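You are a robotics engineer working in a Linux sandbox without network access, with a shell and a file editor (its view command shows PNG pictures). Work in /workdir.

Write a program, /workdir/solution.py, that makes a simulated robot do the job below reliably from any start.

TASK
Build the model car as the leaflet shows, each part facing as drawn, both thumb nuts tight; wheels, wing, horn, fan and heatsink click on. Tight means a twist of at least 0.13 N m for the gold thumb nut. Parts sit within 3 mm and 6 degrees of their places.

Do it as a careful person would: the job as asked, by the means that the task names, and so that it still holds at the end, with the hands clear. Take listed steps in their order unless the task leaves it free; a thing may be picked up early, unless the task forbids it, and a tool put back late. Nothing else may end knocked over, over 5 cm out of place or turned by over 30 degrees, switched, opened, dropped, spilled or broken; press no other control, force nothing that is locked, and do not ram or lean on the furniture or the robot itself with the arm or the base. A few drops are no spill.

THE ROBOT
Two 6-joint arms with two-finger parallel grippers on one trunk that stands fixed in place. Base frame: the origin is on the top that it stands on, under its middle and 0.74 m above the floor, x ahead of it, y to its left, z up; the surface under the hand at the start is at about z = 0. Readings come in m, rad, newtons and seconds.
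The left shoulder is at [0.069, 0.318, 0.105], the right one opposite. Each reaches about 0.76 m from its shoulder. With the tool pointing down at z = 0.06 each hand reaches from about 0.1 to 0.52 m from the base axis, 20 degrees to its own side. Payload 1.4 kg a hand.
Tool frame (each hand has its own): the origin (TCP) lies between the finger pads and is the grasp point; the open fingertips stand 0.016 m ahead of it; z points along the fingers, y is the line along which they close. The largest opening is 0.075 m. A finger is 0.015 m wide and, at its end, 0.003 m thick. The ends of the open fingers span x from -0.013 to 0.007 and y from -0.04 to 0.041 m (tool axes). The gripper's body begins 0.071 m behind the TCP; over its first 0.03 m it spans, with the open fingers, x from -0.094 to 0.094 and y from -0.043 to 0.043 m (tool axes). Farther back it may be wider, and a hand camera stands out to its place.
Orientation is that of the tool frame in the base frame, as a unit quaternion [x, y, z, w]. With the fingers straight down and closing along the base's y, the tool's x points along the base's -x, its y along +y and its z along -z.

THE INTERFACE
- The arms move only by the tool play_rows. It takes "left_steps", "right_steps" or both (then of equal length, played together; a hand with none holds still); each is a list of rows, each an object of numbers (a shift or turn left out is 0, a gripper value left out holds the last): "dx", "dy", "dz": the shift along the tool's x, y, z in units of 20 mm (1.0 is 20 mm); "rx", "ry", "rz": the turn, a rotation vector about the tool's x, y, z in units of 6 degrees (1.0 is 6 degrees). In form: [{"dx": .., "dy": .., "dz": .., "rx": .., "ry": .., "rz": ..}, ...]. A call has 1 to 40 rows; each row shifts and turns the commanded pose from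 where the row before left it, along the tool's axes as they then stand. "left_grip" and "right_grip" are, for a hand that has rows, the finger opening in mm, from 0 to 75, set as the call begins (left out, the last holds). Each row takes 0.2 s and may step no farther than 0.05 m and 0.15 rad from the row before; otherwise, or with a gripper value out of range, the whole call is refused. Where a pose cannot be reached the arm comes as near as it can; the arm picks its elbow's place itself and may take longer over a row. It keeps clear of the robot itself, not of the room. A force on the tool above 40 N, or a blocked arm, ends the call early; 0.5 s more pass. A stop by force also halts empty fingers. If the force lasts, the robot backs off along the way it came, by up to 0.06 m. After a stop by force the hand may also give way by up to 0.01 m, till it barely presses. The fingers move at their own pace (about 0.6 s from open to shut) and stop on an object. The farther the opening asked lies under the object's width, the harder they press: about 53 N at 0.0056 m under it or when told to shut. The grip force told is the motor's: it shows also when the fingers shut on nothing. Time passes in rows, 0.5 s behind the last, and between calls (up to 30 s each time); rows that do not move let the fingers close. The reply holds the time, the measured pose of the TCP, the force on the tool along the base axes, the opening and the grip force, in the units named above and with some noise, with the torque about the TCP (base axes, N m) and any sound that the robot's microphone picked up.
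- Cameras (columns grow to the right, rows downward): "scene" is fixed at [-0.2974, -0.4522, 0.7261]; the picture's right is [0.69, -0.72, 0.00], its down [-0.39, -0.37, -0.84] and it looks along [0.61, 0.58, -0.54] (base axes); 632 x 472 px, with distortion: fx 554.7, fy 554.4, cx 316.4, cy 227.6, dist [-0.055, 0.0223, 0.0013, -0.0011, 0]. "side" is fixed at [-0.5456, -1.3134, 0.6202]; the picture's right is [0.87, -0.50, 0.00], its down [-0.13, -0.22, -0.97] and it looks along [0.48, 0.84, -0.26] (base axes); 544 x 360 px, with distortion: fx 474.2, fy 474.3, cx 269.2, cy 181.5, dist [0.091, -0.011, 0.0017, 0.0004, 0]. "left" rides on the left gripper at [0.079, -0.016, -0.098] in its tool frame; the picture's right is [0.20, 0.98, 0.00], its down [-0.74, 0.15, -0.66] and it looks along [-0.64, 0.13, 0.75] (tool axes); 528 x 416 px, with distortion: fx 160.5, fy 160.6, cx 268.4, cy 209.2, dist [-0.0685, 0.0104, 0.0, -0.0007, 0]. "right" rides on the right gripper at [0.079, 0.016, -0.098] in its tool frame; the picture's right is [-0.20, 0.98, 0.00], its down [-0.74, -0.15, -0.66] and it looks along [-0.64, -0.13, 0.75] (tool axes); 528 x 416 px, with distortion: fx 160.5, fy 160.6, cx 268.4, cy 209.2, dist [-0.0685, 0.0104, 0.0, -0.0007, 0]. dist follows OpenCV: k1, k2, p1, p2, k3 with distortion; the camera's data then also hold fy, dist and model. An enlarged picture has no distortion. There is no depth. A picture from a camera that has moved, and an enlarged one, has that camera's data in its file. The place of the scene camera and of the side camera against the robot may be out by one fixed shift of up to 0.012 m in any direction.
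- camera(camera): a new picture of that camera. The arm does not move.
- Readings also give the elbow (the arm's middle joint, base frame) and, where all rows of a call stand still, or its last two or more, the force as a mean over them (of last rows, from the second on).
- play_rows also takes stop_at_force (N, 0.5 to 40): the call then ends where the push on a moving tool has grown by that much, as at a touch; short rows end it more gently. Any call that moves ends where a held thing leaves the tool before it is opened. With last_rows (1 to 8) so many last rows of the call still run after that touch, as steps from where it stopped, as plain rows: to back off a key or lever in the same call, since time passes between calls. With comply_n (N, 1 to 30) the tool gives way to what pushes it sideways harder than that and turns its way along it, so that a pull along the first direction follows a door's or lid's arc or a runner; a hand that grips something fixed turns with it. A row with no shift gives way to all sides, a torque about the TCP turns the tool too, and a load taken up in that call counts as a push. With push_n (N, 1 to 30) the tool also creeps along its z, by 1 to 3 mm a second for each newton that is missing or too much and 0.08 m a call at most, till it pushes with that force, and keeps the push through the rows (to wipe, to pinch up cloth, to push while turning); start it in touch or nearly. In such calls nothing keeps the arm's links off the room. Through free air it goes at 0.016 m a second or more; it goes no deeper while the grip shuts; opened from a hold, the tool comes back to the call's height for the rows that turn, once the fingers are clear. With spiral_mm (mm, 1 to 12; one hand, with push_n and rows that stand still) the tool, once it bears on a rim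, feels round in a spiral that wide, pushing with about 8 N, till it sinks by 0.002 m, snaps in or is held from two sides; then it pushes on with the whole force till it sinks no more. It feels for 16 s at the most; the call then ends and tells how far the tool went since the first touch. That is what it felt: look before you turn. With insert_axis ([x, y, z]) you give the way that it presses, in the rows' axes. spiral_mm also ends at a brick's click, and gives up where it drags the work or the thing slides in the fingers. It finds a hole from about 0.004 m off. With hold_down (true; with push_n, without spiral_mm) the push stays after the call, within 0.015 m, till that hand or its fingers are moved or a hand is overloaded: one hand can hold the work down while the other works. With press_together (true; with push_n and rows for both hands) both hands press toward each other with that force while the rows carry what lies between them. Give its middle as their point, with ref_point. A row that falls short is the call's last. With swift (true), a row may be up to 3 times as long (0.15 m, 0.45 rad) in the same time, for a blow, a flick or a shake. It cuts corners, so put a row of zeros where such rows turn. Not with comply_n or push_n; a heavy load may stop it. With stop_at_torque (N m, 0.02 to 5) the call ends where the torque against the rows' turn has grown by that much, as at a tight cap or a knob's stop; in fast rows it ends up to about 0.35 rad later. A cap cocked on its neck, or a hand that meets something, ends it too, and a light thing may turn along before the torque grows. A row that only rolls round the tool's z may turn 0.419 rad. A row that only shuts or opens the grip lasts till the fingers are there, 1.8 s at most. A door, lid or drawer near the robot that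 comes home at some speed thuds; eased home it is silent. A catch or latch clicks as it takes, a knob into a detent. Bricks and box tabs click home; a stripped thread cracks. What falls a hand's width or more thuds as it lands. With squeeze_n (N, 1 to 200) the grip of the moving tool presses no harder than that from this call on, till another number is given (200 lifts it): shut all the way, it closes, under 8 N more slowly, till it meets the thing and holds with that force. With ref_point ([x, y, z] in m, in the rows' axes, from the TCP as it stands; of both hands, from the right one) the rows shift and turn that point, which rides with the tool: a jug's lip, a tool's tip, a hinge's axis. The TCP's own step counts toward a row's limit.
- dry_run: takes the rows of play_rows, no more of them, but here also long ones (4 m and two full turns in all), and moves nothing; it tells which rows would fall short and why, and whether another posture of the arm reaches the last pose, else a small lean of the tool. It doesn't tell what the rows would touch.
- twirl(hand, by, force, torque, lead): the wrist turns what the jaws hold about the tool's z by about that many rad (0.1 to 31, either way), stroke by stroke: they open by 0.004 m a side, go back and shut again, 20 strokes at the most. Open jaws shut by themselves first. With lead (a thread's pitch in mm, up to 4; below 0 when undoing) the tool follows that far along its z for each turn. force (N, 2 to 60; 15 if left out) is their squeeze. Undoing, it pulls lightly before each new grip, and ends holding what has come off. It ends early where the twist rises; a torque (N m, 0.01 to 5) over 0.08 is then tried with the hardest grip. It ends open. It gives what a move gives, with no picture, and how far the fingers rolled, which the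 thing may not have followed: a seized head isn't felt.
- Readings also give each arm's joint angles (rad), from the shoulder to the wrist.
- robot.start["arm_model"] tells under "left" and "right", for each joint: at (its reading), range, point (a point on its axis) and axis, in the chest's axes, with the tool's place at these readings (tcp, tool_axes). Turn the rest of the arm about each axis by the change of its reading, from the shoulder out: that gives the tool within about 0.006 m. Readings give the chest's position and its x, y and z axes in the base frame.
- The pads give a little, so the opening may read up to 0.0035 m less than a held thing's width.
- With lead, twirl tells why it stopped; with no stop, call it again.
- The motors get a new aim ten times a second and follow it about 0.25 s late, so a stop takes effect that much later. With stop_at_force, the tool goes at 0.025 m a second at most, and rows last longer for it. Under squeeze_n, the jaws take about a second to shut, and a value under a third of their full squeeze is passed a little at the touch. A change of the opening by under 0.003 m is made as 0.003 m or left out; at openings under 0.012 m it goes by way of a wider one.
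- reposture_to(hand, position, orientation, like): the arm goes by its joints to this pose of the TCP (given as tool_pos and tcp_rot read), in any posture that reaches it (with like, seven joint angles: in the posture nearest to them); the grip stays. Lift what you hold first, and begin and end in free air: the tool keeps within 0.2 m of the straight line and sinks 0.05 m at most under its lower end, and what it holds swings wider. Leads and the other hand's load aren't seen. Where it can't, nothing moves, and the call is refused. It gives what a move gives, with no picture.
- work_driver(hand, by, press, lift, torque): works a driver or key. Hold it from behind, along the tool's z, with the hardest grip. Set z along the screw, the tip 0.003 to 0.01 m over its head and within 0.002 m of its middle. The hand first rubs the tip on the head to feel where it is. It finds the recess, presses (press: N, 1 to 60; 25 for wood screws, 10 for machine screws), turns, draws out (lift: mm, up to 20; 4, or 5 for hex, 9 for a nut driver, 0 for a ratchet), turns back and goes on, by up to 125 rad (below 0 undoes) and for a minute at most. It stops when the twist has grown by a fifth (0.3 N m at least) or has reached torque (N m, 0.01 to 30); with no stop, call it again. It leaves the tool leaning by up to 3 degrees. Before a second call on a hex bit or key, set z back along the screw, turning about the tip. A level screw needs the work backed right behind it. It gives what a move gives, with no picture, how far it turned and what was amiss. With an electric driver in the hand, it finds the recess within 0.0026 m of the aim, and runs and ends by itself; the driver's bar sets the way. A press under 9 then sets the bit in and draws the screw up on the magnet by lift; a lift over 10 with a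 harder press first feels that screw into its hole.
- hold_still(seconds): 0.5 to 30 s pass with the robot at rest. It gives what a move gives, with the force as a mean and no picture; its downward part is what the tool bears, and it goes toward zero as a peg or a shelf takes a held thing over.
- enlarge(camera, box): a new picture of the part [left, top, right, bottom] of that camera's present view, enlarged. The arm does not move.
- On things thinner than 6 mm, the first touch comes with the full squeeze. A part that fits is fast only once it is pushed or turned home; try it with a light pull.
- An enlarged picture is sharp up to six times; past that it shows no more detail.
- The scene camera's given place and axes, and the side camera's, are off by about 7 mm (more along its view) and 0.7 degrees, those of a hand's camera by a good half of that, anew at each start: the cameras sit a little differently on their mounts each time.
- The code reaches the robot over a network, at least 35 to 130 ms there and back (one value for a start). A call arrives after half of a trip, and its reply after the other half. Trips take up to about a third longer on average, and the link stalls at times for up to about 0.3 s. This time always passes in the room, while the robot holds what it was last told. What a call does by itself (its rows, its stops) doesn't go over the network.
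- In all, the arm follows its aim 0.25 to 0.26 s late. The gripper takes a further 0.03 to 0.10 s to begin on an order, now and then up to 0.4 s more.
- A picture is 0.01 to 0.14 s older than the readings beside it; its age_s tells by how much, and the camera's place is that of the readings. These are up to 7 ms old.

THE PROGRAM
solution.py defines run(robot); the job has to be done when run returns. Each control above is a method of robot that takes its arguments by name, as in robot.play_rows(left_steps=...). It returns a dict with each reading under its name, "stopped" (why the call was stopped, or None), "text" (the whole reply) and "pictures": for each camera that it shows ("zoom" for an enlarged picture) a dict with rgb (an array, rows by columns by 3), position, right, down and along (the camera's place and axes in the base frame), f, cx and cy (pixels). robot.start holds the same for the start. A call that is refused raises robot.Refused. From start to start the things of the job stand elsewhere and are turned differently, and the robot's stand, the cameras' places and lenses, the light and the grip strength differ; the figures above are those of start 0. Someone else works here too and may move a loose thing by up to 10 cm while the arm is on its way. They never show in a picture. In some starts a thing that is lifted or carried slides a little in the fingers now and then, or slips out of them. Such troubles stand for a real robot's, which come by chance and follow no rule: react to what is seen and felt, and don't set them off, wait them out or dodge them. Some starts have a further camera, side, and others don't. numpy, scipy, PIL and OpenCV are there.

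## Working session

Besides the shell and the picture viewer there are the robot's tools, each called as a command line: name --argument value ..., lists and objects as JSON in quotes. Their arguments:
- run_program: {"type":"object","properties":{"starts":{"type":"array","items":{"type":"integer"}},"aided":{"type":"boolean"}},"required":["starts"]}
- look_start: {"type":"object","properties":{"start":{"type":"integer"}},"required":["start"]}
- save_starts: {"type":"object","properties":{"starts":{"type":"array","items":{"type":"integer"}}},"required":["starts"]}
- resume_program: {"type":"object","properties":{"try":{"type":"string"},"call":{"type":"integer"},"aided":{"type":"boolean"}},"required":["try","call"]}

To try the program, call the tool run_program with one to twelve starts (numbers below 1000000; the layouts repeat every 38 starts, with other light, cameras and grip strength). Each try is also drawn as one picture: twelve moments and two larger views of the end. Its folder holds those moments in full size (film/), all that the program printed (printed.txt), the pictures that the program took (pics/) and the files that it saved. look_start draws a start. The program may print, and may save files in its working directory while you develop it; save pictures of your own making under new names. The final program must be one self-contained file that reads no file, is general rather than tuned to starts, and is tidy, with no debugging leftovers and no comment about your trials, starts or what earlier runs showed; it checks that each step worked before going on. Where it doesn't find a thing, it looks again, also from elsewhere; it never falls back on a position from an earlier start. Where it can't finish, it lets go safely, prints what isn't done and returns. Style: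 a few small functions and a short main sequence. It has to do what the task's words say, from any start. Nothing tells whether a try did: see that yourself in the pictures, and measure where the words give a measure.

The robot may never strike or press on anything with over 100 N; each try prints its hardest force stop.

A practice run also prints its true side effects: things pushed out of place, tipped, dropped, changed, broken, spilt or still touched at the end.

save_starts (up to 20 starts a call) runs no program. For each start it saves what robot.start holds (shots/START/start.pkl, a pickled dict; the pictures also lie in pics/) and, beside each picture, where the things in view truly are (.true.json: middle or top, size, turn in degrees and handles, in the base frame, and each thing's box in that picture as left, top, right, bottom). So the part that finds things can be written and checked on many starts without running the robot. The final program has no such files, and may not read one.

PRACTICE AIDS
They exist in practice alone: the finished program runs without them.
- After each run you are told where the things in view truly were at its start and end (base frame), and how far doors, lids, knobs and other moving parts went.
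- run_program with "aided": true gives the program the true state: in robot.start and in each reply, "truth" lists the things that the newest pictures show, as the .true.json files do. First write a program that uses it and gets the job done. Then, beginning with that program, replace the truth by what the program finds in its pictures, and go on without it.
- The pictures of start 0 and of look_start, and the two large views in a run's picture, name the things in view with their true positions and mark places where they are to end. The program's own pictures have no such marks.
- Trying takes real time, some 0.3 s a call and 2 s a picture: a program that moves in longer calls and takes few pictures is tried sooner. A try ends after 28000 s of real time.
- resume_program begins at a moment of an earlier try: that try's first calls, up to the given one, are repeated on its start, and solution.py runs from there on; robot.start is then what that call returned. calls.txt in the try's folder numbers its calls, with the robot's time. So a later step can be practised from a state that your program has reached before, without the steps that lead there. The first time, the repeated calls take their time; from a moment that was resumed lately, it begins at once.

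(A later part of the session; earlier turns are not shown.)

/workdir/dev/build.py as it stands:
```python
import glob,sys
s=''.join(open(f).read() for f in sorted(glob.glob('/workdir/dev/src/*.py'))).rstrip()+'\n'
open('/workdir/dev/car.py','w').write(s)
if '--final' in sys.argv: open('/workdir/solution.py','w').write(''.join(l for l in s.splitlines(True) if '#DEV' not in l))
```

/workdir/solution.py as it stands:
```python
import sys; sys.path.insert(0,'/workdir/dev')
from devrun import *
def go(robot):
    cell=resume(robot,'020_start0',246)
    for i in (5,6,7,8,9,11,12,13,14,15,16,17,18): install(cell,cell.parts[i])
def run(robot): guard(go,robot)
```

```bash
cd /workdir; cat dev/src/50_arm.py dev/src/60_cell.py
```

```text
# ---------------------------------------------------------------- the arms

FINGER = [(16, -1, 7, -0.2, 2.9), (-7.2, -24.5, 6, 0.3, 7.1), (-55.6, -69, 7.8, 3.9, 25.3)]  # z, x from, x to, y from, y to
PALM = box(-44, 0, 104, 118, -86, -56, "skip") + rod(-44, 0, 32, -185, -86, "skip")
WRIST_BALLS = np.array([(-65, 0, 0, 46), (0, 0, -20, 42), (-40, 0, -60, 46), (0, 0, -74, 48)])
FORE_BALLS = np.array([(0, 0, 0, 55), (-35, 0, 45, 55), (-25, 0, 100, 48), (-15, 0, 150, 45), (-8, 0, 200, 45)])
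UPPER_BALLS = np.array([(0, 0, 150, 45), (0, 0, 210, 48)])
HOME = np.array([0, -0.6, 1.3, 1.15, 0, 0])
FLAWS = np.r_[25, 20, 10, rad([0.6, 1, 1.5]), 1.5, 1, 2.5, rad([0.5] * 3), rad([0.7, 0.7, 4, 0.8, 2.5]), rad([0.3, 0.2, 0.3, 0.3])]
BASE, HAND, OFFSETS, SAGGING = slice(0, 6), slice(6, 12), slice(12, 17), slice(17, 21)
SAG, PLAY, JITTER = rad([0.45, 0.05, 0.3, -0.4]), rad(0.12), spread(0.3, 0.3, 0.3, 0.08, 0.08, 0.08)


def fingers(opening, paint="skip"):
    rings = [np.array([(x0, y0, z), (x1, y0, z), (x1, y1, z), (x0, y1, z)]) + (0, opening / 2, 0) for z, x0, x1, y0, y1 in FINGER]
    return [Solid(a * (1, side, 1), b * (1, side, 1), paint) for a, b in zip(rings, rings[1:]) for side in (1, -1)]


def hand_balls():
    """Balls that fill the hand: x, y, z, radius, and how each follows the opening."""
    balls = []
    for z in 14.4, 10, 4, -3, -12, -23, -36, -50:
        x0, x1, y0, y1 = (np.interp(-z, -np.array(FINGER)[:, 0], np.array(FINGER)[:, k]) for k in range(1, 5))
        radius = (y1 - y0) / 2
        for x in np.linspace(x0 + radius, x1 - radius, 2 + int((x1 - x0) / (3 * radius + 3))):
            balls += [(x, side * (y0 + radius), z, radius + 0.03 * (14 - z), side / 2) for side in (1, -1)]
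    balls += [(x, y, -74, 18, 0) for x in (-83, -57, -32, -7) for y in (-32, 0, 32)]
    balls += [(-44, 0, z, 35, 0) for z in (-105, -140)] + [(83, 0, -103, 22, 0), (50, 0, -118, 19, 0), (15, 0, -118, 19, 0)]
    return np.array(balls)


HAND_BALLS = hand_balls()


def hand_at(opening, balls=HAND_BALLS):
    return balls[:, :3] + np.multiply.outer(opening, np.outer(balls[:, 4], (0, 1, 0)))


def camera_pose(data):
    pose = shift(*1000 * np.asarray(data["position"]))
    pose[:3, :3] = Rotation.from_matrix(np.c_[data["right"], data["down"], data["along"]]).as_matrix()
    return pose


LIMBS = [Body(solids) for solids in (box(0, 0, 100, 100, -40, UPPER + 50, "skip"), box(-20, 0, 130, 100, -50, FORE + 45, "skip"),
                                     box(-30, 0, 160, 90, -120, 45, "skip"), PALM + fingers(20) + box(50, 0, 110, 70, -135, -80, "skip"))]


class Arm:
    """One arm. Its readings are off, so it keeps a model of its flaws that it learns from pictures of the chassis."""

    def __init__(self, robot, name):
        self.robot, self.name, self.sign = robot, name, np.array([-1, 1, 1, 1, -1, -1] if name == "left" else [1] * 6)
        axes = 1000 * (np.array(robot.start["arm_model"][name]["point"]) + robot.start["chest position"])
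        self.foot = self.base = shift(*axes[0, :2], axes[1, 2])
        self.trim, self.holding = HERE, False
        self.q, self.slack, self.load, self.grasp, self.shunned = np.zeros(6), 0.0, None, None, []
        self.take(robot.start)
        self.command, self.opening = self.reading, self.width
        self.mount = inv(self.foot @ self.reading) @ camera_pose(robot.start["pictures"][name])
        self.lens = {key: value for key, value in robot.start["pictures"][name].items()}
        self.flaws, self.doubt, self.sightings = np.zeros(len(FLAWS)), np.diag(FLAWS ** 2), []
        self.belief = self.flaws, inv(self.doubt)
        self.balls = HAND_BALLS.copy()
        self.balls[-3:, 1] = self.mount[1, 3] * np.array([1, 0.6, 0.3])

    def take(self, reply):
        """Takes over the readings of a reply."""
        angles = (np.array(reply[self.name + "_joint angles"])[[0, 1, 3, 4, 5, 6]] - [0, 0, 0, 0, np.pi / 2, 0]) * self.sign
        self.reading = links(angles)[3]
        self.reading[:3, 3] = 1000 * np.array(reply[self.name + "_tool_pos"]) - self.foot[:3, 3]
        q = solve(self.reading)
        q = q if np.abs(q - angles).max() < 0.004 else angles
        self.slack, self.q = np.clip(self.slack - (q[0] - self.q[0]), -PLAY, PLAY), q
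        self.reply, self.width = reply, 1000 * reply[self.name + "_width"]

    # ---- where things truly are

    @staticmethod
    def errors(q, flaws):
        """True joint angles less their readings: fixed offsets, and the sag under the arm's weight."""
        upper, fore, wrist, tool = links(q)
        elbow, heel, hand = (norm(frame[..., :2, 3], axis=-1) for frame in (fore, wrist @ shift(z=-WRIST), tool @ shift(-44, 0, -90)))
        loads = np.stack([(hand + 0.8 * heel + 0.8 * elbow) / 1000, (hand + 0.8 * heel - 1.8 * elbow) / 500, (hand - heel) / 150,
                          np.sin(q[..., 4])], -1)
        return np.r_[0, flaws[OFFSETS]] + loads * (SAG + flaws[SAGGING]) @ np.eye(4, 6, 1)

    def frames(self, q, flaws=None):
        """The links and the tool in the world, at these readings."""
        flaws = self.flaws if flaws is None else flaws
        *frames, tool = (self.trim @ self.base @ motion(flaws[BASE]) @ frame for frame in links(q + self.errors(q, flaws)))
        return *frames, tool @ motion(flaws[HAND])

    def joints(self, tool):
        """The readings at which the tool is truly at these poses; NaN where it can't get."""
        true = solve(inv(self.trim @ self.base @ motion(self.flaws[BASE])) @ tool @ inv(motion(self.flaws[HAND])))
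        q = true - self.errors(true - np.r_[0, self.flaws[OFFSETS]], self.flaws)
        return np.where(((q > LOWEST + 0.01) & (q < HIGHEST - 0.01)).all(-1, keepdims=True), q, np.nan)

    @property
    def posture(self):
        return self.q + [self.slack, 0, 0, 0, 0, 0]

    @property
    def tool(self):
        return self.frames(self.posture)[3]

    def sensitivity(self, q):
        """How each flaw moves the camera, in the world's axes."""
        back = inv(self.frames(q)[3])
        return np.stack([step_of(self.frames(q, self.flaws + 1e-4 * probe)[3] @ back) / 1e-4 for probe in np.eye(len(FLAWS))], -1)

    def camera_doubt(self):
        slopes, to_world = self.sensitivity(self.posture), adjoint(self.tool @ self.mount)
        return slopes @ self.doubt @ slopes.T + to_world @ JITTER @ to_world.T

    def learn(self, camera, told):
        """Adds where a picture shows the camera to be, and fits the flaws to all such pictures."""
        self.trim, to_world = HERE, adjoint(camera)
        self.sightings.append((self.posture, camera, inv(inv(told + 1e-9 * np.eye(6)) + to_world @ JITTER @ to_world.T)))
        postures, cameras, trusts = (np.array(column) for column in zip(*self.sightings))
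        slopes, (believed, trust) = self.sensitivity(postures), self.belief
        for round_ in range(4):
            misses = step_of(cameras @ inv(self.frames(postures)[3] @ self.mount))
            weights = trusts / (1 + np.einsum("ni,nij,nj->n", misses, trusts, misses) / 12 * (round_ > 0))[:, None, None]
            weighted = slopes.swapaxes(1, 2) @ weights
            self.doubt = inv((weighted @ slopes).sum(0) + trust)
            self.flaws = self.flaws + self.doubt @ (np.einsum("nij,nj->i", weighted, misses) - trust @ (self.flaws - believed))
        self.trim = camera @ inv(self.tool @ self.mount)

    def allow_for_play(self):
        """Sums up the pictures so far, and allows that the chassis has since shifted on its stand."""
        into_base = adjoint(inv(self.base))
        self.doubt[BASE, BASE] += into_base @ spread(0.7, 1.2, 0, 0, 0, 0.25) @ into_base.T
        self.belief, self.sightings = (self.flaws, inv(self.doubt)), []

    def room(self, q, scene, opening, load=np.zeros((0, 3))):
        """How far each ball of the hand, of its load (points in the tool's frame) and of the arm stays from a scene."""
        upper, fore, wrist, tool = self.frames(q)
        groups = [(tool, hand_at(opening, self.balls), self.balls[:, 3]), (tool, load, np.full(load.shape[-2], 0.5))]
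        groups += [(frame, balls[:, :3], balls[:, 3]) for frame, balls in ((wrist, WRIST_BALLS), (fore, FORE_BALLS), (upper, UPPER_BALLS))]
        centres = np.concatenate([carry(frame, points) for frame, points, _ in groups], -2)
        radii, held = np.concatenate([radii for _, _, radii in groups]), len(self.balls) + load.shape[-2]
        room = clearance(scene, centres, radii)
        local = carry(inv(upper), centres[..., :held, :])
        local[..., 2] -= np.clip(local[..., 2], 0, UPPER)
        room[..., :held] = np.minimum(room[..., :held], norm(local, axis=-1) - radii[:held] - 28)
        return room

    def cargo(self):
        return carry(inv(self.grasp), self.load.skin) if self.load else np.zeros((0, 3))

    def bulk(self):
        """The arm where it rests while the other one works."""
        return zip(LIMBS, self.frames(self.q if self.holding else HOME))

    def hand(self):
        """What the hand hides from its own camera."""
        return Body(fingers(self.width) + PALM), self.tool

    # ---- moving

    def rows(self, poses):
        steps = step_of(inv(np.r_[[self.command], poses[:-1]]) @ poses) / np.repeat([20, rad(6)], 3)
        return {self.name + "_steps": [dict(zip(("dx", "dy", "dz", "rx", "ry", "rz"), map(float, step))) for step in steps]}

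    def allows(self, tool):
        """Whether the robot's own guard lets the hand come to a pose."""
        q = self.joints(tool)
        above = np.r_[q[0], HOME[1:]]
        postures = np.r_[np.linspace(self.q, above, 9)[1:], np.linspace(above, q, 9)[1:]]
        return "last pose" not in self.robot.dry_run(**self.rows(links(postures)[3]))["text"]

    def play(self, postures, grip=None, **options):
        """Plays rows through these readings. Tells whether they all ran."""
        poses = links(np.array(postures))[3] if len(postures) else self.command[None]
        if grip is not None:
            self.opening = options[self.name + "_grip"] = float(np.clip(grip, 0, 75))
        for chunk in np.array_split(poses, 1 + (len(poses) - 1) // 40):
            before = self.q  #DEV
            self.take(self.robot.play_rows(**self.rows(chunk), **options))
            self.command = chunk[-1]
            note_reply(self, options, before, chunk)  #DEV
            if self.reply["stopped"] or "out of reach" in self.reply["text"]:
                self.command = self.reading
                return False
        return True

    def swing(self, corners, grip=None):
        """Moves by the joints through these postures."""
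        postures, last, self.trim = [], solve(self.command), HERE
        for corner in corners:
            samples = links(np.linspace(last, corner, 11))[3]
            far, turned = gap(samples[:-1], samples[1:])
            count = 1 + int(10 * max(far.max() / 32, turned.max() / 7.5))
            postures += [*np.linspace(last, corner, count + 1)[1:], corner]
            last = corner
        if not self.play(postures[:-1], grip):
            raise Trouble(f"the {self.name} arm was stopped on its way")
        self.restate(self.command)

    def restate(self, command):
        """Gives a pose close by outright: rows only add to the last command, and a push or a stop shifts that."""
        pose = self.foot @ command
        try:
            self.take(self.robot.reposture_to(hand=self.name, position=list(pose[:3, 3] / 1000), like=self.reply[self.name + "_joint angles"],
                                              orientation=list(Rotation.from_matrix(pose[:3, :3]).as_quat())))
            self.command = command
        except self.robot.Refused as refusal:
            log("  REFUSED", refusal)  #DEV
            self.command = self.reading

    def line(self, goal, pace):
        """Postures along a straight line to a pose of the tool."""
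        start = self.tool
        far, turned = gap(start, goal)
        postures = self.joints(start @ motion(np.linspace(0, step_of(inv(start) @ goal), 2 + int(max(far / pace, turned / 4)))[1:]))
        if np.isnan(postures).any():
            raise Trouble(f"the {self.name} arm can't reach that far")
        return postures

    def slide(self, goal, pace=10.0, **options):
        return self.play(self.line(goal, pace), **options)

    def settle(self, goal, within=0.5, tries=8, free=(0, 0, 1)):
        """Nudges the command till the joints' friction has let the tool come to a pose; along one way it may be further off."""
        for _ in range(tries):
            miss = (self.tool - goal)[:3, 3]
            note_settle(self, goal)  #DEV
            if norm(miss - 0.6 * (miss @ free) * np.array(free)) < within and gap(self.tool, goal)[1] < 0.6 + within:
                return
            target = self.line(goal, 100)[-1]
            if not self.play([target + 0.7 * (solve(self.command) - target) + 0.7 * np.clip(target - self.posture, -0.02, 0.02)]):
                return

    def grip(self, opening, **options):
        self.play([], opening, **options)

    # ---- seeing

    def picture(self, point=None, radius=None):
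        """A picture from the hand; with a point, an enlarged one of the ball round it."""
        camera = self.tool @ self.mount
        if point is None:
            return Picture(self.robot.camera(camera=self.name)["pictures"][self.name], camera)
        wide = Picture(self.lens, camera)
        corners = wide.pixels(point + radius * unit(np.array(list(itertools.product((-1, 0, 1), repeat=3)))))
        zoom = np.clip((wide.size / np.ptp(corners, axis=0)).min(), 1.1, 5)
        corner = np.clip((corners.min(0) + corners.max(0) - wide.size / zoom) / 2, 0, wide.size - wide.size / zoom)
        frame = [int(value) for value in np.r_[corner, corner + wide.size / zoom]]
        return Picture(self.robot.enlarge(camera=self.name, box=frame)["pictures"]["zoom"], camera)

    def find_fingers(self):
        """Corrects the camera's place on the hand by where it sees the open fingers."""
        picture, body = self.picture(carry(self.tool, [(0, 0, -4)])[0], 42), Body(fingers(self.width, "black"))
        backdrop = (Body(box(0, 0, 2000, 2000, 200, 210, "table")), self.tool)
        guesses = [fit(picture, body, self.tool @ shift(*offset), spread(5, 5, 5, 0.03, 0.03, 0.03), [backdrop], (4, 2))[0]
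                   for offset in np.r_[5 * np.eye(3), -5 * np.eye(3)]]
        pose, _, share = max((fit(picture, body, guess, spread(2, 2, 2, 0.2, 0.2, 0.2), [backdrop], (1, 1)) for guess in guesses),
                             key=lambda result: result[2])
        log("fingers", self.name, share, step_of(inv(self.tool) @ pose) * DEG); show("fingers", picture, body, pose, [backdrop])  #DEV
        if share > 0.4:
            self.mount = inv(pose) @ picture.pose
        return share > 0.4


# ---------------------------------------------------------------- the bench as the robot knows it

TRUNK = Body(rod(0, 0, 62, 0, 65, "skip") + rod(0, 0, 40, 65, 700, "skip"))
FOOT = Body(box(-35, 0, 84, 212, 0, 10, "skip") + box(-30, 0, 94, 176, 0, 57, "skip") + box(-28, 0, 100, 70, 0, 108, "skip"))
WORKING = np.array([0, 0.45, 1.3, 1.4, 0, 0])
LIFTS = [(-8, 0, 4), (0, -10, 4), (-16, 0, 8), (-20, 12, 4), (-12, -12, 12), (-30, 10, 10), (-40, 25, 0), (-35, 0, 20)]


class Cell:
    def __init__(self, robot):
        self.robot, self.arms, self.parts = robot, [Arm(robot, "left"), Arm(robot, "right")], kit()
        self.random, self.mounts, self.rod_rack, self.busy = np.random.default_rng(0), HERE, HERE, None

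    def robot_body(self):
        return [(TRUNK, self.mounts)] + [(FOOT, arm.base @ shift(*arm.flaws[:2], -arm.foot[2, 3])) for arm in self.arms]

    def scene(self, arm, *without):
        """Everything that an arm could run into or that could be in its view, but these parts."""
        other = self.arms[arm is self.arms[0]]
        parts = [(part.body, part.pose) for part in self.parts if part.pose is not None and part not in without and part is not arm.load]
        return [(TABLE, HERE), (CHASSIS, HERE), (RACKS, HERE), (ROD_RACK, self.rod_rack), (ROOM, HERE), *self.robot_body(), *other.bulk(), *parts]

    def view(self, arm, *without):
        """The scene, with the arm's own hand and load."""
        load = [(arm.load.body, arm.tool @ inv(arm.grasp))] if arm.load and arm.load not in without else []
        return self.scene(arm, *without) + [arm.hand()] + load

    def route(self, arm, goal, opening, extra=(), margin=14.0):
        """Postures by which an arm gets to a goal without touching anything."""
        scene, load = self.scene(arm) + list(extra), arm.cargo()
        ends = np.array([arm.q, goal])
        spare, places = arm.room(ends, scene, opening, load), arm.frames(ends)[3]

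        def free(start, end):
            postures = np.linspace(start, end, 3 + int(np.abs(end - start) @ (550, 550, 400, 250, 200, 130) / 20))
            far, turned = gap(places[:, None], arm.frames(postures)[3])
            allowed = np.minimum(spare, spare.min(1, keepdims=True) + 4)[:, None] - 1 + 0.2 * (far + turned)[..., None]
            return (arm.room(postures, scene, opening, load) > np.minimum(allowed.min(0), margin)).all()

        if free(*ends):
            return [goal]
        trees = [[arm.q]], [[goal]]
        for attempt, side in itertools.product(range(150), (0, 1)):
            if attempt < len(LIFTS):
                path, step = trees[side][0], np.r_[0, rad(LIFTS[attempt]), 0, 0]
            else:
                path = trees[side][self.random.integers(len(trees[side]))]
                step = (HOME - path[-1]) * self.random.uniform(0, 0.5, 6) + self.random.normal(0, 0.15, 6)
            path = path + [np.clip(path[-1] + step, LOWEST + 0.03, HIGHEST - 0.03)]
            if free(*path[-2:]):
                trees[side].append(path)
                for other in sorted(trees[1 - side], key=lambda other: norm(other[-1] - path[-1]))[:4]:
                    if free(path[-1], other[-1]):
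                        return (other + path[::-1] if side else path + other[::-1])[1:]
        raise Trouble(f"no free way for the {arm.name} arm")

    def travel(self, arm, goal, opening=None, extra=()):
        """Takes an arm to a posture, after the other has gone home."""
        other = self.arms[arm is self.arms[0]]
        if np.abs(other.q - HOME).max() > 0.1 and not other.holding:
            other.swing(self.route(other, HOME, other.opening))
        self.busy, width = arm, arm.width if opening is None else max(arm.width, opening)
        arm.swing(self.route(arm, goal, width, extra), opening)

    def roomy(self, arm, tool, way, opening):
        """The first pose along a way at which the hand and its load are well clear of everything, or else the best."""
        tools = shift(*np.outer(way, range(0, 60, 6))) @ tool
        postures = arm.joints(tools)
        count = np.argmax(np.r_[np.isnan(postures[:, 0]), True])
        if not count:
            raise Trouble(f"the {arm.name} arm can't reach that far")
        return tools[np.argmax(np.minimum(arm.room(postures[:count], self.scene(arm), opening, arm.cargo()).min(1), 13) - np.arange(count) / 9)]

    def approach(self, arm, tool, way, opening=None):
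        """Takes the hand to a pose, at last straight against a way."""
        start = self.roomy(arm, tool, way, arm.width if opening is None else opening)
        self.travel(arm, arm.joints(start), opening)
        if gap(start, tool)[0] > 1:
            arm.slide(tool)

    def withdraw(self, arm, way):
        goal = self.roomy(arm, arm.tool, way, arm.width)
        if gap(arm.tool, goal)[0] > 1:
            arm.slide(goal)

    def sight(self, arm, picture, roughly=False):
        """Sets a picture's pose right by the chassis in it, and lets the arm learn from that."""
        others, guesses = [entry for entry in self.view(arm) if entry[0] is not CHASSIS], [HERE]
        if roughly:
            eye = picture.pose
            tipped = [eye @ turn("x", angle) @ inv(eye) for angle in rad([0, 3.5, -3.5])[:1 if arm.sightings else 3]]
            guesses += [pose for _, pose in search(picture, CHASSIS, tipped, 20 if arm.sightings else 45, others[:1])]
        doubt = arm.camera_doubt() * 2
        pose, told, share = max((fit(picture, CHASSIS, guess, doubt, others, (3, 2, 1) if roughly else (2, 1)) for guess in guesses),
                                key=lambda result: result[2])
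        log("  sight", arm.name, share, "tcp off", step_of(inv(arm.tool) @ inv(pose) @ arm.tool) * DEG)  #DEV
        if roughly or share < 0.45: show("sight", picture, CHASSIS, pose, others)  #DEV
        if share > 0.45:
            picture.pose = inv(pose) @ picture.pose
            arm.learn(picture.pose, told)
        return share > 0.45

    def viewpoints(self, arm, targets, reach, floor, count=25):
        """Free postures, with all of the arm above some floor, from which the hand's camera is aimed at one of these
        points; and which of the points it then sees."""
        draw, n = self.random.uniform, 1500
        aims = targets[self.random.integers(len(targets), size=n)]
        heading = np.arctan2(*(aims - arm.base[:3, 3]).T[1::-1])
        tools = turn("z", heading) @ turn("y", rad(draw(115, 195, n))) @ turn("x", rad(draw(-40, 40, n))) @ turn("z", rad(draw(-100, 100, n)))
        cameras = tools @ arm.mount
        rays = unit(np.c_[draw(-0.3, 0.3, n), draw(-0.8, -0.4, n), np.ones(n)]) * draw(*reach, (n, 1))
        tools[:, :3, 3] = aims - cameras[:, :3, 3] - np.einsum("nij,nj->ni", cameras[:, :3, :3], rays)
        postures = arm.joints(tools)
        postures = postures[~np.isnan(postures[:, 0])][:10 * count]
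        scene = self.scene(arm)
        postures = postures[arm.room(postures, scene + [layer(floor)], 75).min(1, initial=20) >= 19][:count]
        hand, found = Body(fingers(75) + PALM), []
        for q in postures:
            tool = arm.frames(q)[3]
            found.append((q, visible(Picture(arm.lens, tool @ arm.mount), targets, scene + [(hand, tool)], 1.3 * reach[1])))
        return found


def layer(height):
    """The space up to some height, to keep out of while it is not known what lies on the bench."""
    return Body(box(0, 0, 2000, 3000, 0, height, "skip")), HERE


def visible(picture, points, scene, reach):
    rays = points - picture.pose[:3, 3]
    seen = picture.inside(picture.pixels(points), 18) & (norm(rays, axis=1) < reach) & (unit(rays) @ picture.pose[:3, 2] > 0.45)
    seen[seen] = cast(scene, picture.pose[:3, 3], rays[seen])[0] > 0.99
    return seen


def chassis_in(data):
    """Where a picture shows the chassis in the base frame, and how clearly."""
    picture, table = Picture(data, camera_pose(data)), [(TABLE, shift(400))]
    guesses = [shift(x, y) for x in (280, 400) for y in range(-240, 601, 120)]
    found = [entry for guess in guesses for entry in search(picture, CHASSIS, [guess], 70, table)]
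    fits = [fit(picture, CHASSIS, pose, spread(12, 12, 6, 0.6, 0.6, 2), table, (3, 2, 1)) for _, pose in sorted(found, key=lambda entry: -entry[0])[:3]]
    return max(((share, pose) for pose, _, share in fits), key=lambda entry: entry[0], default=(0, HERE))


def get_bearings(cell):
    """Folds the arms, finds the chassis, and lets each arm learn its flaws by looking at it from many postures."""
    share, pose = chassis_in(cell.robot.start["pictures"]["scene"])
    for arm in cell.arms:
        arm.swing([arm.q + rad([0, -12, -2, 0, 0, 0]), np.r_[arm.q[0], HOME[1:]], HOME], 75)
    for camera in cell.robot.start["pictures"]:
        if share < 0.33:
            share, pose = chassis_in(cell.robot.camera(camera=camera)["pictures"][camera])
    log("chassis", share, step_of(pose) * DEG)  #DEV
    if share < 0.33:
        raise Trouble("the chassis is nowhere to be seen")
    cell.mounts = inv(shift(*pose[:2, 3]) @ turn("z", step_of(pose)[5]))
    for arm in cell.arms:
        arm.base = cell.mounts @ arm.foot
    marks = np.array([(x, y, DECK + 9.0) for x in (-45, 0, 45) for y in range(-180, 181, 45)])
    for arm in cell.arms:
        arm.base, steady = cell.mounts @ arm.foot, False
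        for _ in range(12):
            floor = 85 if arm.sightings else 125
            views = cell.viewpoints(arm, marks, (190 if arm.sightings else 260, max(330, norm(arm.base[:2, 3]) - 300)), floor)
            if not views or len(arm.sightings) >= 7:
                break
            q = max(views, key=lambda view: view[1].sum() * min([2.5] + [norm((view[0] - old[0]) * (2, 1, 1, 1, 2, 1)) for old in arm.sightings]))[0]
            cell.travel(arm, q, extra=[layer(floor - 20)])
            steady = steady or arm.find_fingers()
            cell.sight(arm, arm.picture(np.array([0, 0, DECK]), 140), roughly=len(arm.sightings) < 4)
        cell.mounts = shift(*(arm.frames(WORKING)[3] - arm.base @ links(WORKING)[3])[:2, 3]) @ cell.mounts
        log("mounts", step_of(inv(cell.mounts)) * DEG)  #DEV
        log("flaws", arm.name, arm.flaws * np.r_[DEG, DEG, [57.3] * 9])  #DEV
```

```bash
cd /workdir; export OMP_NUM_THREADS=1; python3 dev/build.py; cat dev/devrun.py | head -80; dev/res 031 done_thumb "for i in (12,13,14,15,16,17,18): install(cell,cell.parts[i])"
```

```text
"""Dev harness: counts calls, saves and restores checkpoints."""
import sys, pickle, traceback, os
sys.path.insert(0,'/workdir/dev')
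import car
from car import *
class Proxy:
    def __init__(s, robot): s._r=robot; s.start=robot.start; s.Refused=robot.Refused
    def __getattr__(s, k):
        if k.startswith('_'): raise AttributeError(k)
        f=getattr(s._r,k)
        def g(**a):
            DEVS['calls']+=1
            return f(**a)
        return g
    def __reduce__(s): return (type(None),())
def resume(robot, run, call):
    import glob
    f=glob.glob(f'/workdir/runs/{run}/ck{call:04d}_*.pkl')[0]
    cell=pickle.load(open(f,'rb')); cell.robot=Proxy(robot); DEVS['calls']=call
    refresh(cell)
    for a in cell.arms:
        a.robot=cell.robot; old=a.tool; a.take(robot.start)
    return cell
def guard(f,*a):
    try: return f(*a)
    except Exception: log('CRASH',traceback.format_exc())
def startno(): return int(os.getcwd().split('start')[-1].split('_')[0])
def compare(cell):
    from mock import truth
    T=truth(startno())
    for p in cell.parts:
        if p.slot is not None: continue
        c=[t for t in T if t.name==p.name and t.pose is not None]
        if p.pose is None: log('CMP',p.name,'MISSING',[t.pose[:2,3] for t in c]); continue
        if not c: log('CMP',p.name,'no truth',p.pose[:3,3]); continue
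        t=min(c,key=lambda t:norm(t.middle-p.middle)); log('CMP',p.name,p.middle-t.middle,gap(p.pose@p.folds,t.pose)[1].min())
def offline(run, tag):
    import glob
    f=sorted(glob.glob(f'/workdir/runs/*{run}*/ck*{tag}*.pkl'))[-1]; DEVS['save']=False
    cell=pickle.load(open(f,'rb')); refresh(cell); return cell
def refresh(cell):
    for a in cell.arms: a.__dict__.setdefault('shunned',[]); a.__dict__.setdefault('holding',False); cell.__dict__.setdefault('rod_rack',HERE); a.__dict__.setdefault('belief',(0*a.flaws,np.diag(FLAWS**-2)))
    for p,n in zip(cell.parts,kit()):
        for k,v in n.__dict__.items():
            if k not in p.__dict__ or k not in ('pose','fitted','home'): setattr(p,k,v)
def why(cell,arm,part,pose,way,slack=8,top=6,wanted=None):
    G=(pose@part.folds[:,None]@part.grasps); W=np.broadcast_to(part.widths,G.shape[:2]); m=np.ones(G.shape[:2],bool)&(True if wanted is None else wanted); G=G[m]; W=np.minimum(W[m]+slack,75)
    Q=np.array([arm.joints(shift(*o)@G) for o in along(np.array(way,float),12)]); ok=~np.isnan(Q[...,0]).any(0); print(arm.name,'reachable at 0:',(~np.isnan(Q[0,:,0])).sum(),'all way:',ok.sum(),'of',len(G))
    if not ok.any(): return
    sc=cell.scene(arm,part); Q=Q[:,ok]; G=G[ok]; W=W[ok]; R=np.array([arm.room(q,sc,W) for q in Q]); nf=arm.balls[:,4].nonzero()[0].size; R[...,nf:]-=3; best=R.min((0,2))
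    names={id(TABLE):'TABLE',id(CHASSIS):'CHASSIS',id(RACKS):'RACKS',id(ROD_RACK):'ROD_RACK',id(ROOM):'ROOM',id(TRUNK):'TRUNK',id(FOOT):'FOOT'}
    for i in np.argsort(-best)[:top]:
        k,b=np.unravel_index(R[:,i].argmin(),R[:,i].shape); r=[arm.room(Q[k,i],[e],W[i])[b] for e in sc]; e=sc[np.argmin(r)]
        print('  room',best[i].round(1),'tilt',np.degrees(np.arccos(-G[i,2,2])).round(),'step',k,'ball',b,'finger' if b<nf else arm.balls[b,:3] if b<len(arm.balls) else 'arm',('SELF' if arm.room(Q[k,i],[],W[i])[b]<=min(r) else names.get(id(e[0]),getattr(e[0],'name','other'))),np.degrees(Q[k,i]).round(),'own',arm.room(Q[0,i],[(part.body,pose)],W[i]).min().round(1))
031_start0 600
```

```bash
cd /workdir; ls runs/031_start0/ck*; cat dev/src/45_dev.py; tail -3 runs/031_start0/calls.txt | cut -c1-200; sed -n 598,602p runs/031_start0/calls.txt | cut -c1-200
```

```text
runs/031_start0/ck0261_over_fan.pkl
runs/031_start0/ck0279_placed_fan.pkl
runs/031_start0/ck0280_done_fan.pkl
runs/031_start0/ck0318_over_horn.pkl
runs/031_start0/ck0342_placed_horn.pkl
runs/031_start0/ck0343_done_horn.pkl
runs/031_start0/ck0388_over_heatsink.pkl
runs/031_start0/ck0409_placed_heatsink.pkl
runs/031_start0/ck0410_done_heatsink.pkl
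runs/031_start0/ck0428_over_bumper.pkl
runs/031_start0/ck0442_done_bumper.pkl
runs/031_start0/ck0442_placed_bumper.pkl
runs/031_start0/ck0456_over_strap.pkl
runs/031_start0/ck0471_done_strap.pkl
runs/031_start0/ck0471_placed_strap.pkl
runs/031_start0/ck0489_over_thumb_nut.pkl
runs/031_start0/ck0599_placed_thumb_nut.pkl
runs/031_start0/ck0600_done_thumb_nut.pkl
runs/031_start0/ck0615_over_wing.pkl
runs/031_start0/ck0631_placed_wing.pkl
runs/031_start0/ck0648_done_wing.pkl
runs/031_start0/ck0666_over_aerial.pkl
runs/031_start0/ck0711_placed_aerial.pkl
runs/031_start0/ck0712_done_aerial.pkl
runs/031_start0/ck0769_over_body_post.pkl
runs/031_start0/ck0784_placed_body_post.pkl
runs/031_start0/ck0785_done_body_post.pkl
runs/031_start0/ck0814_over_body_post.pkl
runs/031_start0/ck0836_placed_body_post.pkl
runs/031_start0/ck0837_done_body_post.pkl
runs/031_start0/ck0852_over_wheel.pkl
runs/031_start0/ck0877_placed_wheel.pkl
import time, os, pickle  #DEV
np.set_printoptions(precision=2, suppress=True, linewidth=220)  #DEV
DEG, DEVS = np.array([1, 1, 1, 57.296, 57.296, 57.296]), dict(n=0, t=0, calls=0, file=None, save=True)  #DEV
def log(*a):  #DEV
    if DEVS["file"] is None: DEVS["file"] = open("log.txt", "w") if "runs" in os.getcwd() else __import__("sys").stdout  #DEV
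    print(f"[{DEVS['calls']} t{DEVS['t']:.0f} c{time.process_time():.0f}]", *[round(float(x), 2) if isinstance(x, (float, np.floating)) else x for x in a], file=DEVS["file"], flush=True)  #DEV
def show(tag, picture, body=None, pose=None, others=(), more=()):  #DEV
    if not DEVS["save"]: return  #DEV
    im = (255 * (picture.rgb[..., ::-1] / 255.) ** .75).astype(np.uint8).copy()  #DEV
    for (b, p, ot), col in zip(([(body, pose, others)] if body else []) + list(more), [(0, 255, 0), (255, 0, 255), (0, 255, 255)] * 9):  #DEV
        o = Outline(picture, b, p, ot, 4)  #DEV
        for u in o.pixels: im[int(round(u[1])), int(round(u[0]))] = col  #DEV
    DEVS["n"] += 1; name = f"v{DEVS['n']:03d}_{tag}".replace(" ", "_"); cv2.putText(im, name, (3, 12), 0, .42, (0, 255, 255), 1); cv2.imwrite(name + ".jpg", im, [1, 92])  #DEV
    pickle.dump(dict(png=cv2.imencode(".png", picture.rgb)[1], pose=picture.pose, lens=picture.lens, focal=picture.focal, centre=picture.centre, at=pose, extra=[(k if k else b, q) for b, q in others for k in [{id(TABLE): 'TABLE', id(CHASSIS): 'CHASSIS', id(RACKS): 'RACKS', id(ROD_RACK): 'ROD_RACK', id(ROOM): 'ROOM'}.get(id(b), getattr(b, 'name', None))]]), open(name + ".pkl", "wb"))  #DEV
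def note_reply(arm, options, before=None, chunk=None):  #DEV
    if DEVS['save'] and before is not None: pickle.dump(dict(call=DEVS['calls'], arm=arm.name, before=before, cmd=solve(chunk), q=arm.q, options=options, load=arm.load and arm.load.name, force=arm.reply[arm.name + '_contact_force'], stopped=arm.reply['stopped']), open('trace.pkl', 'ab'))  #DEV
    r = arm.reply; DEVS["t"] = r["time_s"]  #DEV
    odd = [l for l in r["text"].split("\n") if l and not l.startswith(("left_", "right_", "time_s", "chest", "left joints", "right joints"))]  #DEV
    if odd or r["stopped"]: log("  NOTE", arm.name, r["stopped"], odd, "F", r[arm.name + "_contact_force"])  #DEV
def note_settle(arm, goal):  #DEV
    if DEVS.get("settle"): log("    settle", (arm.tool - goal)[:3, 3], gap(arm.tool, goal)[1])  #DEV
def checkpoint(cell, tag):  #DEV
    if DEVS["save"]: pickle.dump(cell, open(f"ck{DEVS['calls']:04d}_{tag}.pkl".replace(" ", "_"), "wb"))  #DEV
931 1172.2 s play_rows
932 1173.8 s play_rows
933 1173.9 s enlarge
598 807.5 s play_rows
599 807.5 s enlarge
600 808.5 s play_rows
601 808.7 s dry_run
602 808.8 s dry_run
```

resume_program --try "031_start0" --call 600

```text
start 0: the program ran to its end; ended at 1088 s after 241 calls; force stops 0; side effects: car wheel0 is still touched; picture: runs/032_start0/film.png
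truly, at the start (base frame, m): car motor middle [0.17, 0.039, 0.022], turned -103.0 degrees; steering servo middle [0.493, 0.254, 0.017], turned -130.0 degrees; yellow receiver middle [0.176, 0.287, 0.009], turned 139.0 degrees; green speed controller middle [0.3, 0.454, 0.012], turned -92.0 degrees; hardcase battery middle [0.259, 0.048, 0.012], turned -89.0 degrees; battery strap middle [0.245, 0.23, 0.012], turned -90.0 degrees; front bumper middle [0.075, 0.486, 0.008], turned 56.0 degrees; body post middle [0.475, 0.59, 0.04], turned -90.0 degrees; body post middle [0.475, 0.54, 0.04], turned -90.0 degrees; aerial tube middle [0.474, 0.487, 0.061], turned -90.0 degrees; motor heatsink middle [0.477, -0.203, 0.009], turned -142.0 degrees; steering horn middle [0.474, 0.4, 0.006], turned 89.0 degrees; cooling fan middle [0.543, 0.563, 0.006], turned 17.0 degrees; gold thumb nut middle [0.123, 0.357, 0.007], turned -25.0 degrees; gold thumb nut middle [0.409, 0.444, 0.007], turned -63.0 degrees; rear wing middle [0.339, -0.066, 0.011], turned 3.0 degrees
truly, at the end (base frame, m): car motor middle [0.385, 0.103, 0.055], turned -90.0 degrees; steering servo middle [0.421, 0.297, 0.05], turned -90.0 degrees; yellow receiver middle [0.422, 0.243, 0.042], turned 90.0 degrees; green speed controller middle [0.422, 0.187, 0.045], turned 90.0 degrees; hardcase battery middle [0.362, 0.222, 0.045], turned -90.0 degrees; battery strap middle [0.362, 0.222, 0.059], turned -90.0 degrees; front bumper middle [0.39, 0.393, 0.041], turned -90.0 degrees; body post middle [0.36, 0.389, 0.068], turned -106.0 degrees; body post middle [0.42, 0.389, 0.068], turned -102.0 degrees; aerial tube middle [0.44, 0.146, 0.089], turned -147.0 degrees; motor heatsink middle [0.393, 0.103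, 0.08], turned 90.0 degrees; steering horn middle [0.413, 0.307, 0.067], turned -90.0 degrees; cooling fan middle [0.422, 0.187, 0.059], turned 0.0 degrees; gold thumb nut middle [0.363, 0.163, 0.068], turned 79.0 degrees; rear wing middle [0.391, 0.037, 0.107], turned -90.0 degrees; car wheel middle [0.288, 0.36, 0.099], turned -89.0 degrees
```

```bash
cd /workdir; dev/lg | grep -v "in hand\|look "
```

```text
[600 t0 c1] plan wing left total 6.99 seat way [0. 0. 40.] width 2.2 tilt 24.0 awk 5.61 1.03 0.35
[612 t822 c3] gripped 1.6 of 2.2 opening 26.2 near [0. 0. 20.] [-0.1 0.96 -0.86]
[624 t835 c4] aligned [0.02 0.08 10.4 0.06 -0.22 0.11]
[626 t838 c4] pressed 5 {} moved [0.56 -0.6 -3.57] F [1.3, -2.3, 5.9]
[627 t838 c5] pushed [0.49 -0.55 3.29 -0.35 -0.9 -0.04]
[631 t841 c5] INSPECT wing 0.66 [0.19 -0.15 3.53 -1.44 0.41 0.24]
[632 t842 c5] touch left [31. 14. 50.] 0.0
[642 t855 c5] pressed 18 {'hold_down': True} moved [-0.26 -0.67 -6.84] F [4.0, 0.9, 8.0]
[642 t855 c5] touch right [0. -188. 97.5] 15.0
[648 t865 c6] pressed 5 {} moved [0.04 -0.49 -0.65] F [3.3, 6.5, 4.8]
[649 t866 c6] pressed 12 {} moved [0.79 -0.69 -0.45] F [-0.3, 5.0, 8.3]
[650 t868 c6] pressed 17 {} moved [-0.8 0.07 -1.14] F [-1.3, 0.5, 10.1]
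[651 t869 c6] pressed 22 {} moved [-0.15 0.69 -0.95] F [-2.3, 3.0, 14.1]
[652 t870 c6] pressed 26 {} moved [-0.19 -0.71 -1.59] F [-4.3, 1.5, 17.2]
[653 t871 c6] NOTE right None ['heard: snap'] F [-7.0, -0.8, 21.0]
[653 t871 c6] pressed 30 {} moved [-0.5 0.25 -1.11] F [-7.0, -0.8, 21.0]
[656 t873 c6] INSPECT wing 0.63 [0.05 -0.21 0.54 -6.17 -2.03 -0.09]
[660 t881 c6] FITTED wing True
[660 t881 c7] plan aerial left total 0.79 seat way [0. 0. 35.] width 4.4 tilt 12.0 awk 0.07 0.36 0.36
[666 t889 c7] rack 0.51 [1.71 0.55 1.37]
[668 t890 c8] rack 0.53 [0.75 0.01 0.05]
[673 t896 c8] gripped 3.6 of 4.4 opening 28.4 near [0. 0. 35.] [-0.09 0.07 -1.31]
[685 t907 c9] aligned [0.04 -0.35 18.18 -0.13 -0.14 -0.09]
[687 t910 c9] pressed 5 {} moved [-0.12 0.3 -8.58] F [3.5, -0.3, 2.7]
[689 t910 c9] pushed [-3.01 -0.69 3.08 -0.49 1.13 0.21]
[693 t914 c9] INSPECT aerial 0.77 [-0.33 -0.23 4.17 0.15 -1.99 1.09]
[693 t914 c9] FITTED aerial True
[694 t916 c10] plan body post left total 0.91 seat way [0. 0. 35.] width 6.9 tilt 12.0 awk 0.07 0.49 0.35
[699 t921 c10] rack 0.56 [4.69 1.3 0.46]
[701 t923 c10] rack 0.55 [4.52 0.72 -0.17]
[704 t927 c10] gripped 11.4 of 6.9 opening 30.9 near [0. 0. 23.33] [-0.04 -0.1 -1.16]
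[706 t930 c10] TROUBLE the fingers missed the body post
[706 t930 c11] plan body post left total 0.95 seat way [0. 0. 35.] width 6.9 tilt 12.0 awk 0.07 0.53 0.35
[711 t931 c11] rack 0.55 [5.98 1.44 1.81]
[713 t933 c11] rack 0.55 [5.39 0.87 1.63]
[718 t938 c11] gripped 5.6 of 6.9 opening 30.9 near [0. 0. 23.33] [-0.43 0.19 0.31]
[736 t952 c12] aligned [0.05 -0.03 17.17 -0.01 0.02 -0.08]
[738 t955 c12] pressed 5 {} moved [-0.25 -0.15 -0.23] F [3.4, 1.3, 6.8]
[740 t955 c12] pushed [-0.69 -0.16 13.75 -0.24 0.05 -0.1 ]
[741 t961 c12] NOTE left stopped in row 3 (left hand): it sank and bears again, or is held from two sides; the commanded pose is now the measured one ['the left tool went since the first tou
[741 t961 c12] pressed 5 {'spiral_mm': 3} moved [1.09 0.1 -14.53] F [0.3, 0.1, 0.5]
[742 t961 c12] pushed [1.8 -0.72 -1.1 -0.38 -1.15 -0.1 ]
[746 t964 c13] INSPECT body post 0.79 [1.48 -0.7 -1.43 -0.32 -0.74 -0.43]
[746 t964 c13] FITTED body post True
[747 t965 c13] plan body post left total 0.97 seat way [0. 0. 35.] width 6.9 tilt 24.0 awk 0.27 0.35 0.35
[752 t969 c14] rack 0.55 [4.58 -0.38 0.06]
[754 t971 c14] rack 0.6 [4.51 -0.54 -0.45]
[757 t975 c14] gripped 5.6 of 6.9 opening 30.9 near [0. 0. 26.25] [-0.24 -0.2 1.61]
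[770 t986 c15] aligned [0.21 0.35 15.7 0.07 -0.07 -0.04]
[772 t988 c15] pressed 5 {} moved [-0.18 -0.02 -7.44] F [0.9, 0.0, 3.0]
[774 t988 c15] pushed [0.65 -0.05 2.77 -0.07 -0.69 -0.14]
[778 t992 c15] INSPECT body post 0.78 [0.01 -0.14 -0.17 -0.1 -1.03 0.01]
[778 t992 c15] FITTED body post True
[779 t993 c17] plan wheel left total 4.76 seat way [0. 0. 35.] width 58 tilt 48.0 awk 1.63 2.53 0.6
[791 t1009 c18] gripped 56.8 of 58 opening 66 near [0. 0. 32.08] [-0.1 0.19 -1.36]
[807 t1030 c20] aligned [-0.12 0.11 17.49 0.08 0.07 0.04]
[809 t1033 c20] pressed 5 {} moved [1.88 0.12 0.2 ] F [-5.0, 2.7, -0.4]
[810 t1033 c20] pushed [-0.65 0.92 11.17 1.54 0.14 0.8 ]
[811 t1042 c20] NOTE left stopped in row 3 (left hand): it sank and bears again, or is held from two sides; the commanded pose is now the measured one ['the left tool went since the first to
[811 t1042 c20] pressed 5 {'spiral_mm': 3} moved [9.44 2.81 -0.41] F [0.3, 3.2, -0.4]
[812 t1042 c20] pushed [-0.92 -0.01 1.15 2.34 2.03 0.45]
[813 t1043 c20] pressed 12 {} moved [2.18 -1.78 1.91] F [-11.2, 5.5, 2.9]
[814 t1044 c20] pressed 17 {} moved [0.86 -1.23 0.78] F [-13.9, 6.8, 4.8]
[815 t1046 c20] pressed 22 {} moved [1.31 -1.12 0.69] F [-18.0, 7.3, 6.2]
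[816 t1047 c20] pressed 26 {} moved [0.47 -0.95 0.25] F [-25.3, 8.8, 8.8]
[817 t1048 c20] pressed 30 {} moved [1.46 -1.04 0.26] F [-29.3, 10.8, 10.9]
[818 t1049 c20] pressed 30 {} moved [0.42 -0.47 0.07] F [-30.1, 10.8, 11.6]
[822 t1052 c21] INSPECT wheel 0.75 [-0.32 -0.59 -0.41 -0.45 -0.2 0.02]
[823 t1054 c21] touch left [-89.8 112. 54. ] 30.0
[823 t1054 c25] TROUBLE no free way for the left arm
[824 t1059 c37] plan wheel left total 1.79 seat way [-22.98 19.28 40. ] width 58 tilt 36.0 awk 0.62 0.59 0.58
[837 t1084 c38] gripped 57.0 of 58 opening 75 near [-22.98 19.28 0. ] [-0.84 -0.26 -0.75]
[841 t1088 c46] TROUBLE no free way for the left arm
[841 t1088 c46] CRASH Traceback (most recent call last):
 File "/workdir/dev/devrun.py", line 25, in guard
 try: return f(*a)
 ~^^^^
 File "solution.py", line 5, in go
 for i in (12,13,14,15,16,17,18): install(cell,cell.parts[i])
 ~~~~~~~^^^^^^^^^^^^^^^^^^^^
 File "/workdir/dev/car.py", line 1511, in install
 (mount if end.pose is part.seat else set_down)(cell, end.arm, end.pose @ end.folds[number], end.way)
 ~~~~~~~~~~~~~~~~~~~~~~~~~~~~~~~~~~~~~~~~~~~~~~^^^^^^^^^^^^^^^^^^^^^^^^^^^^^^^^^^^^^^^^^^^^^^^^^^^^^^
 File "/workdir/dev/car.py", line 1484, in mount
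 bring(cell, arm, target, way)
 ~~~~~^^^^^^^^^^^^^^^^^^^^^^^^
 File "/workdir/dev/car.py", line 1349, in bring
 cell.approach(arm, shift(*way[-1]) @ target @ arm.grasp, unit(way[-1]))
 ~~~~~~~~~~~~~^^^^^^^^^^^^^^^^^^^^^^^^^^^^^^^^^^^^^^^^^^^^^^^^^^^^^^^^^^
 File "/workdir/dev/car.py", line 911, in approach
 self.travel(arm, arm.joints(start), opening)
 ~~~~~~~~~~~^^^^^^^^^^^^^^^^^^^^^^^^^^^^^^^^^
 File "/workdir/dev/car.py", line 897, in travel
 arm.swing(self.route(arm, goal, width, extra), opening)
 ~~~~~~~~~~^^^^^^^^^^^^^^^^^^^^^^^^^
 File "/workdir/dev/car.py", line 889, in route
 raise Trouble(f"no free way for the {arm.name} arm")
car.Trouble: no free way for the left arm
```

View /workdir/runs/032_start0/film.png

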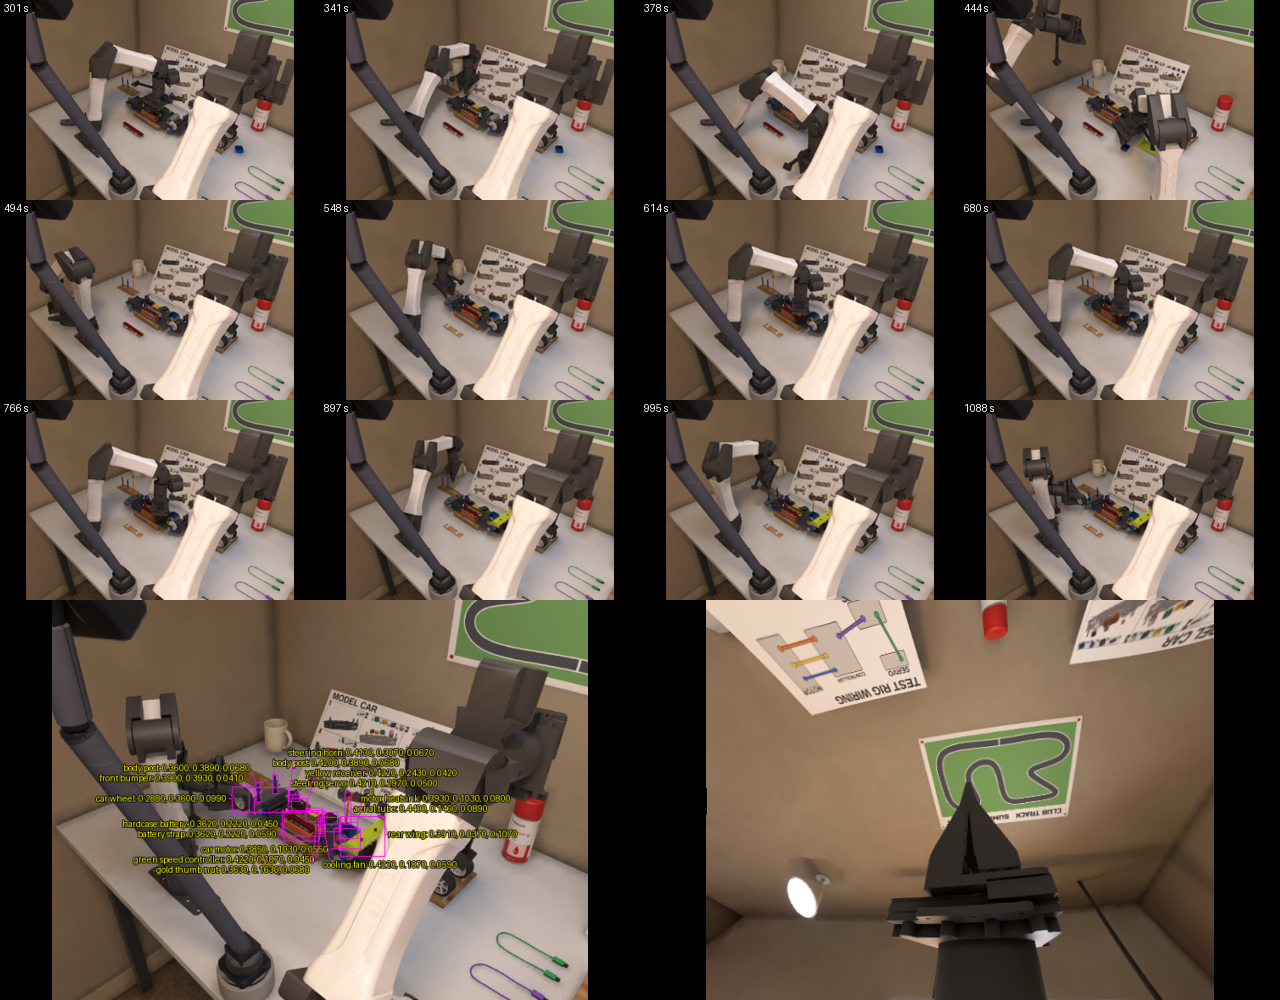

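```bash
cd /workdir; ls runs/032_start0/*.jpg | tail -22
```

```text
runs/032_start0/v026_look_body_post.jpg
runs/032_start0/v027_look_body_post.jpg
runs/032_start0/v028_hand_body_post.jpg
runs/032_start0/v029_hand_body_post.jpg
runs/032_start0/v030_hand_body_post.jpg
runs/032_start0/v031_hand_body_post.jpg
runs/032_start0/v032_seated_body_post.jpg
runs/032_start0/v033_look_wheel.jpg
runs/032_start0/v034_look_wheel.jpg
runs/032_start0/v035_hand_wheel.jpg
runs/032_start0/v036_sight.jpg
runs/032_start0/v037_hand_wheel.jpg
runs/032_start0/v038_sight.jpg
runs/032_start0/v039_hand_wheel.jpg
runs/032_start0/v040_sight.jpg
runs/032_start0/v041_hand_wheel.jpg
runs/032_start0/v042_hand_wheel.jpg
runs/032_start0/v043_sight.jpg
runs/032_start0/v044_seated_wheel.jpg
runs/032_start0/v045_look_wheel.jpg
runs/032_start0/v046_look_wheel.jpg
runs/032_start0/v047_hand_wheel.jpg
```

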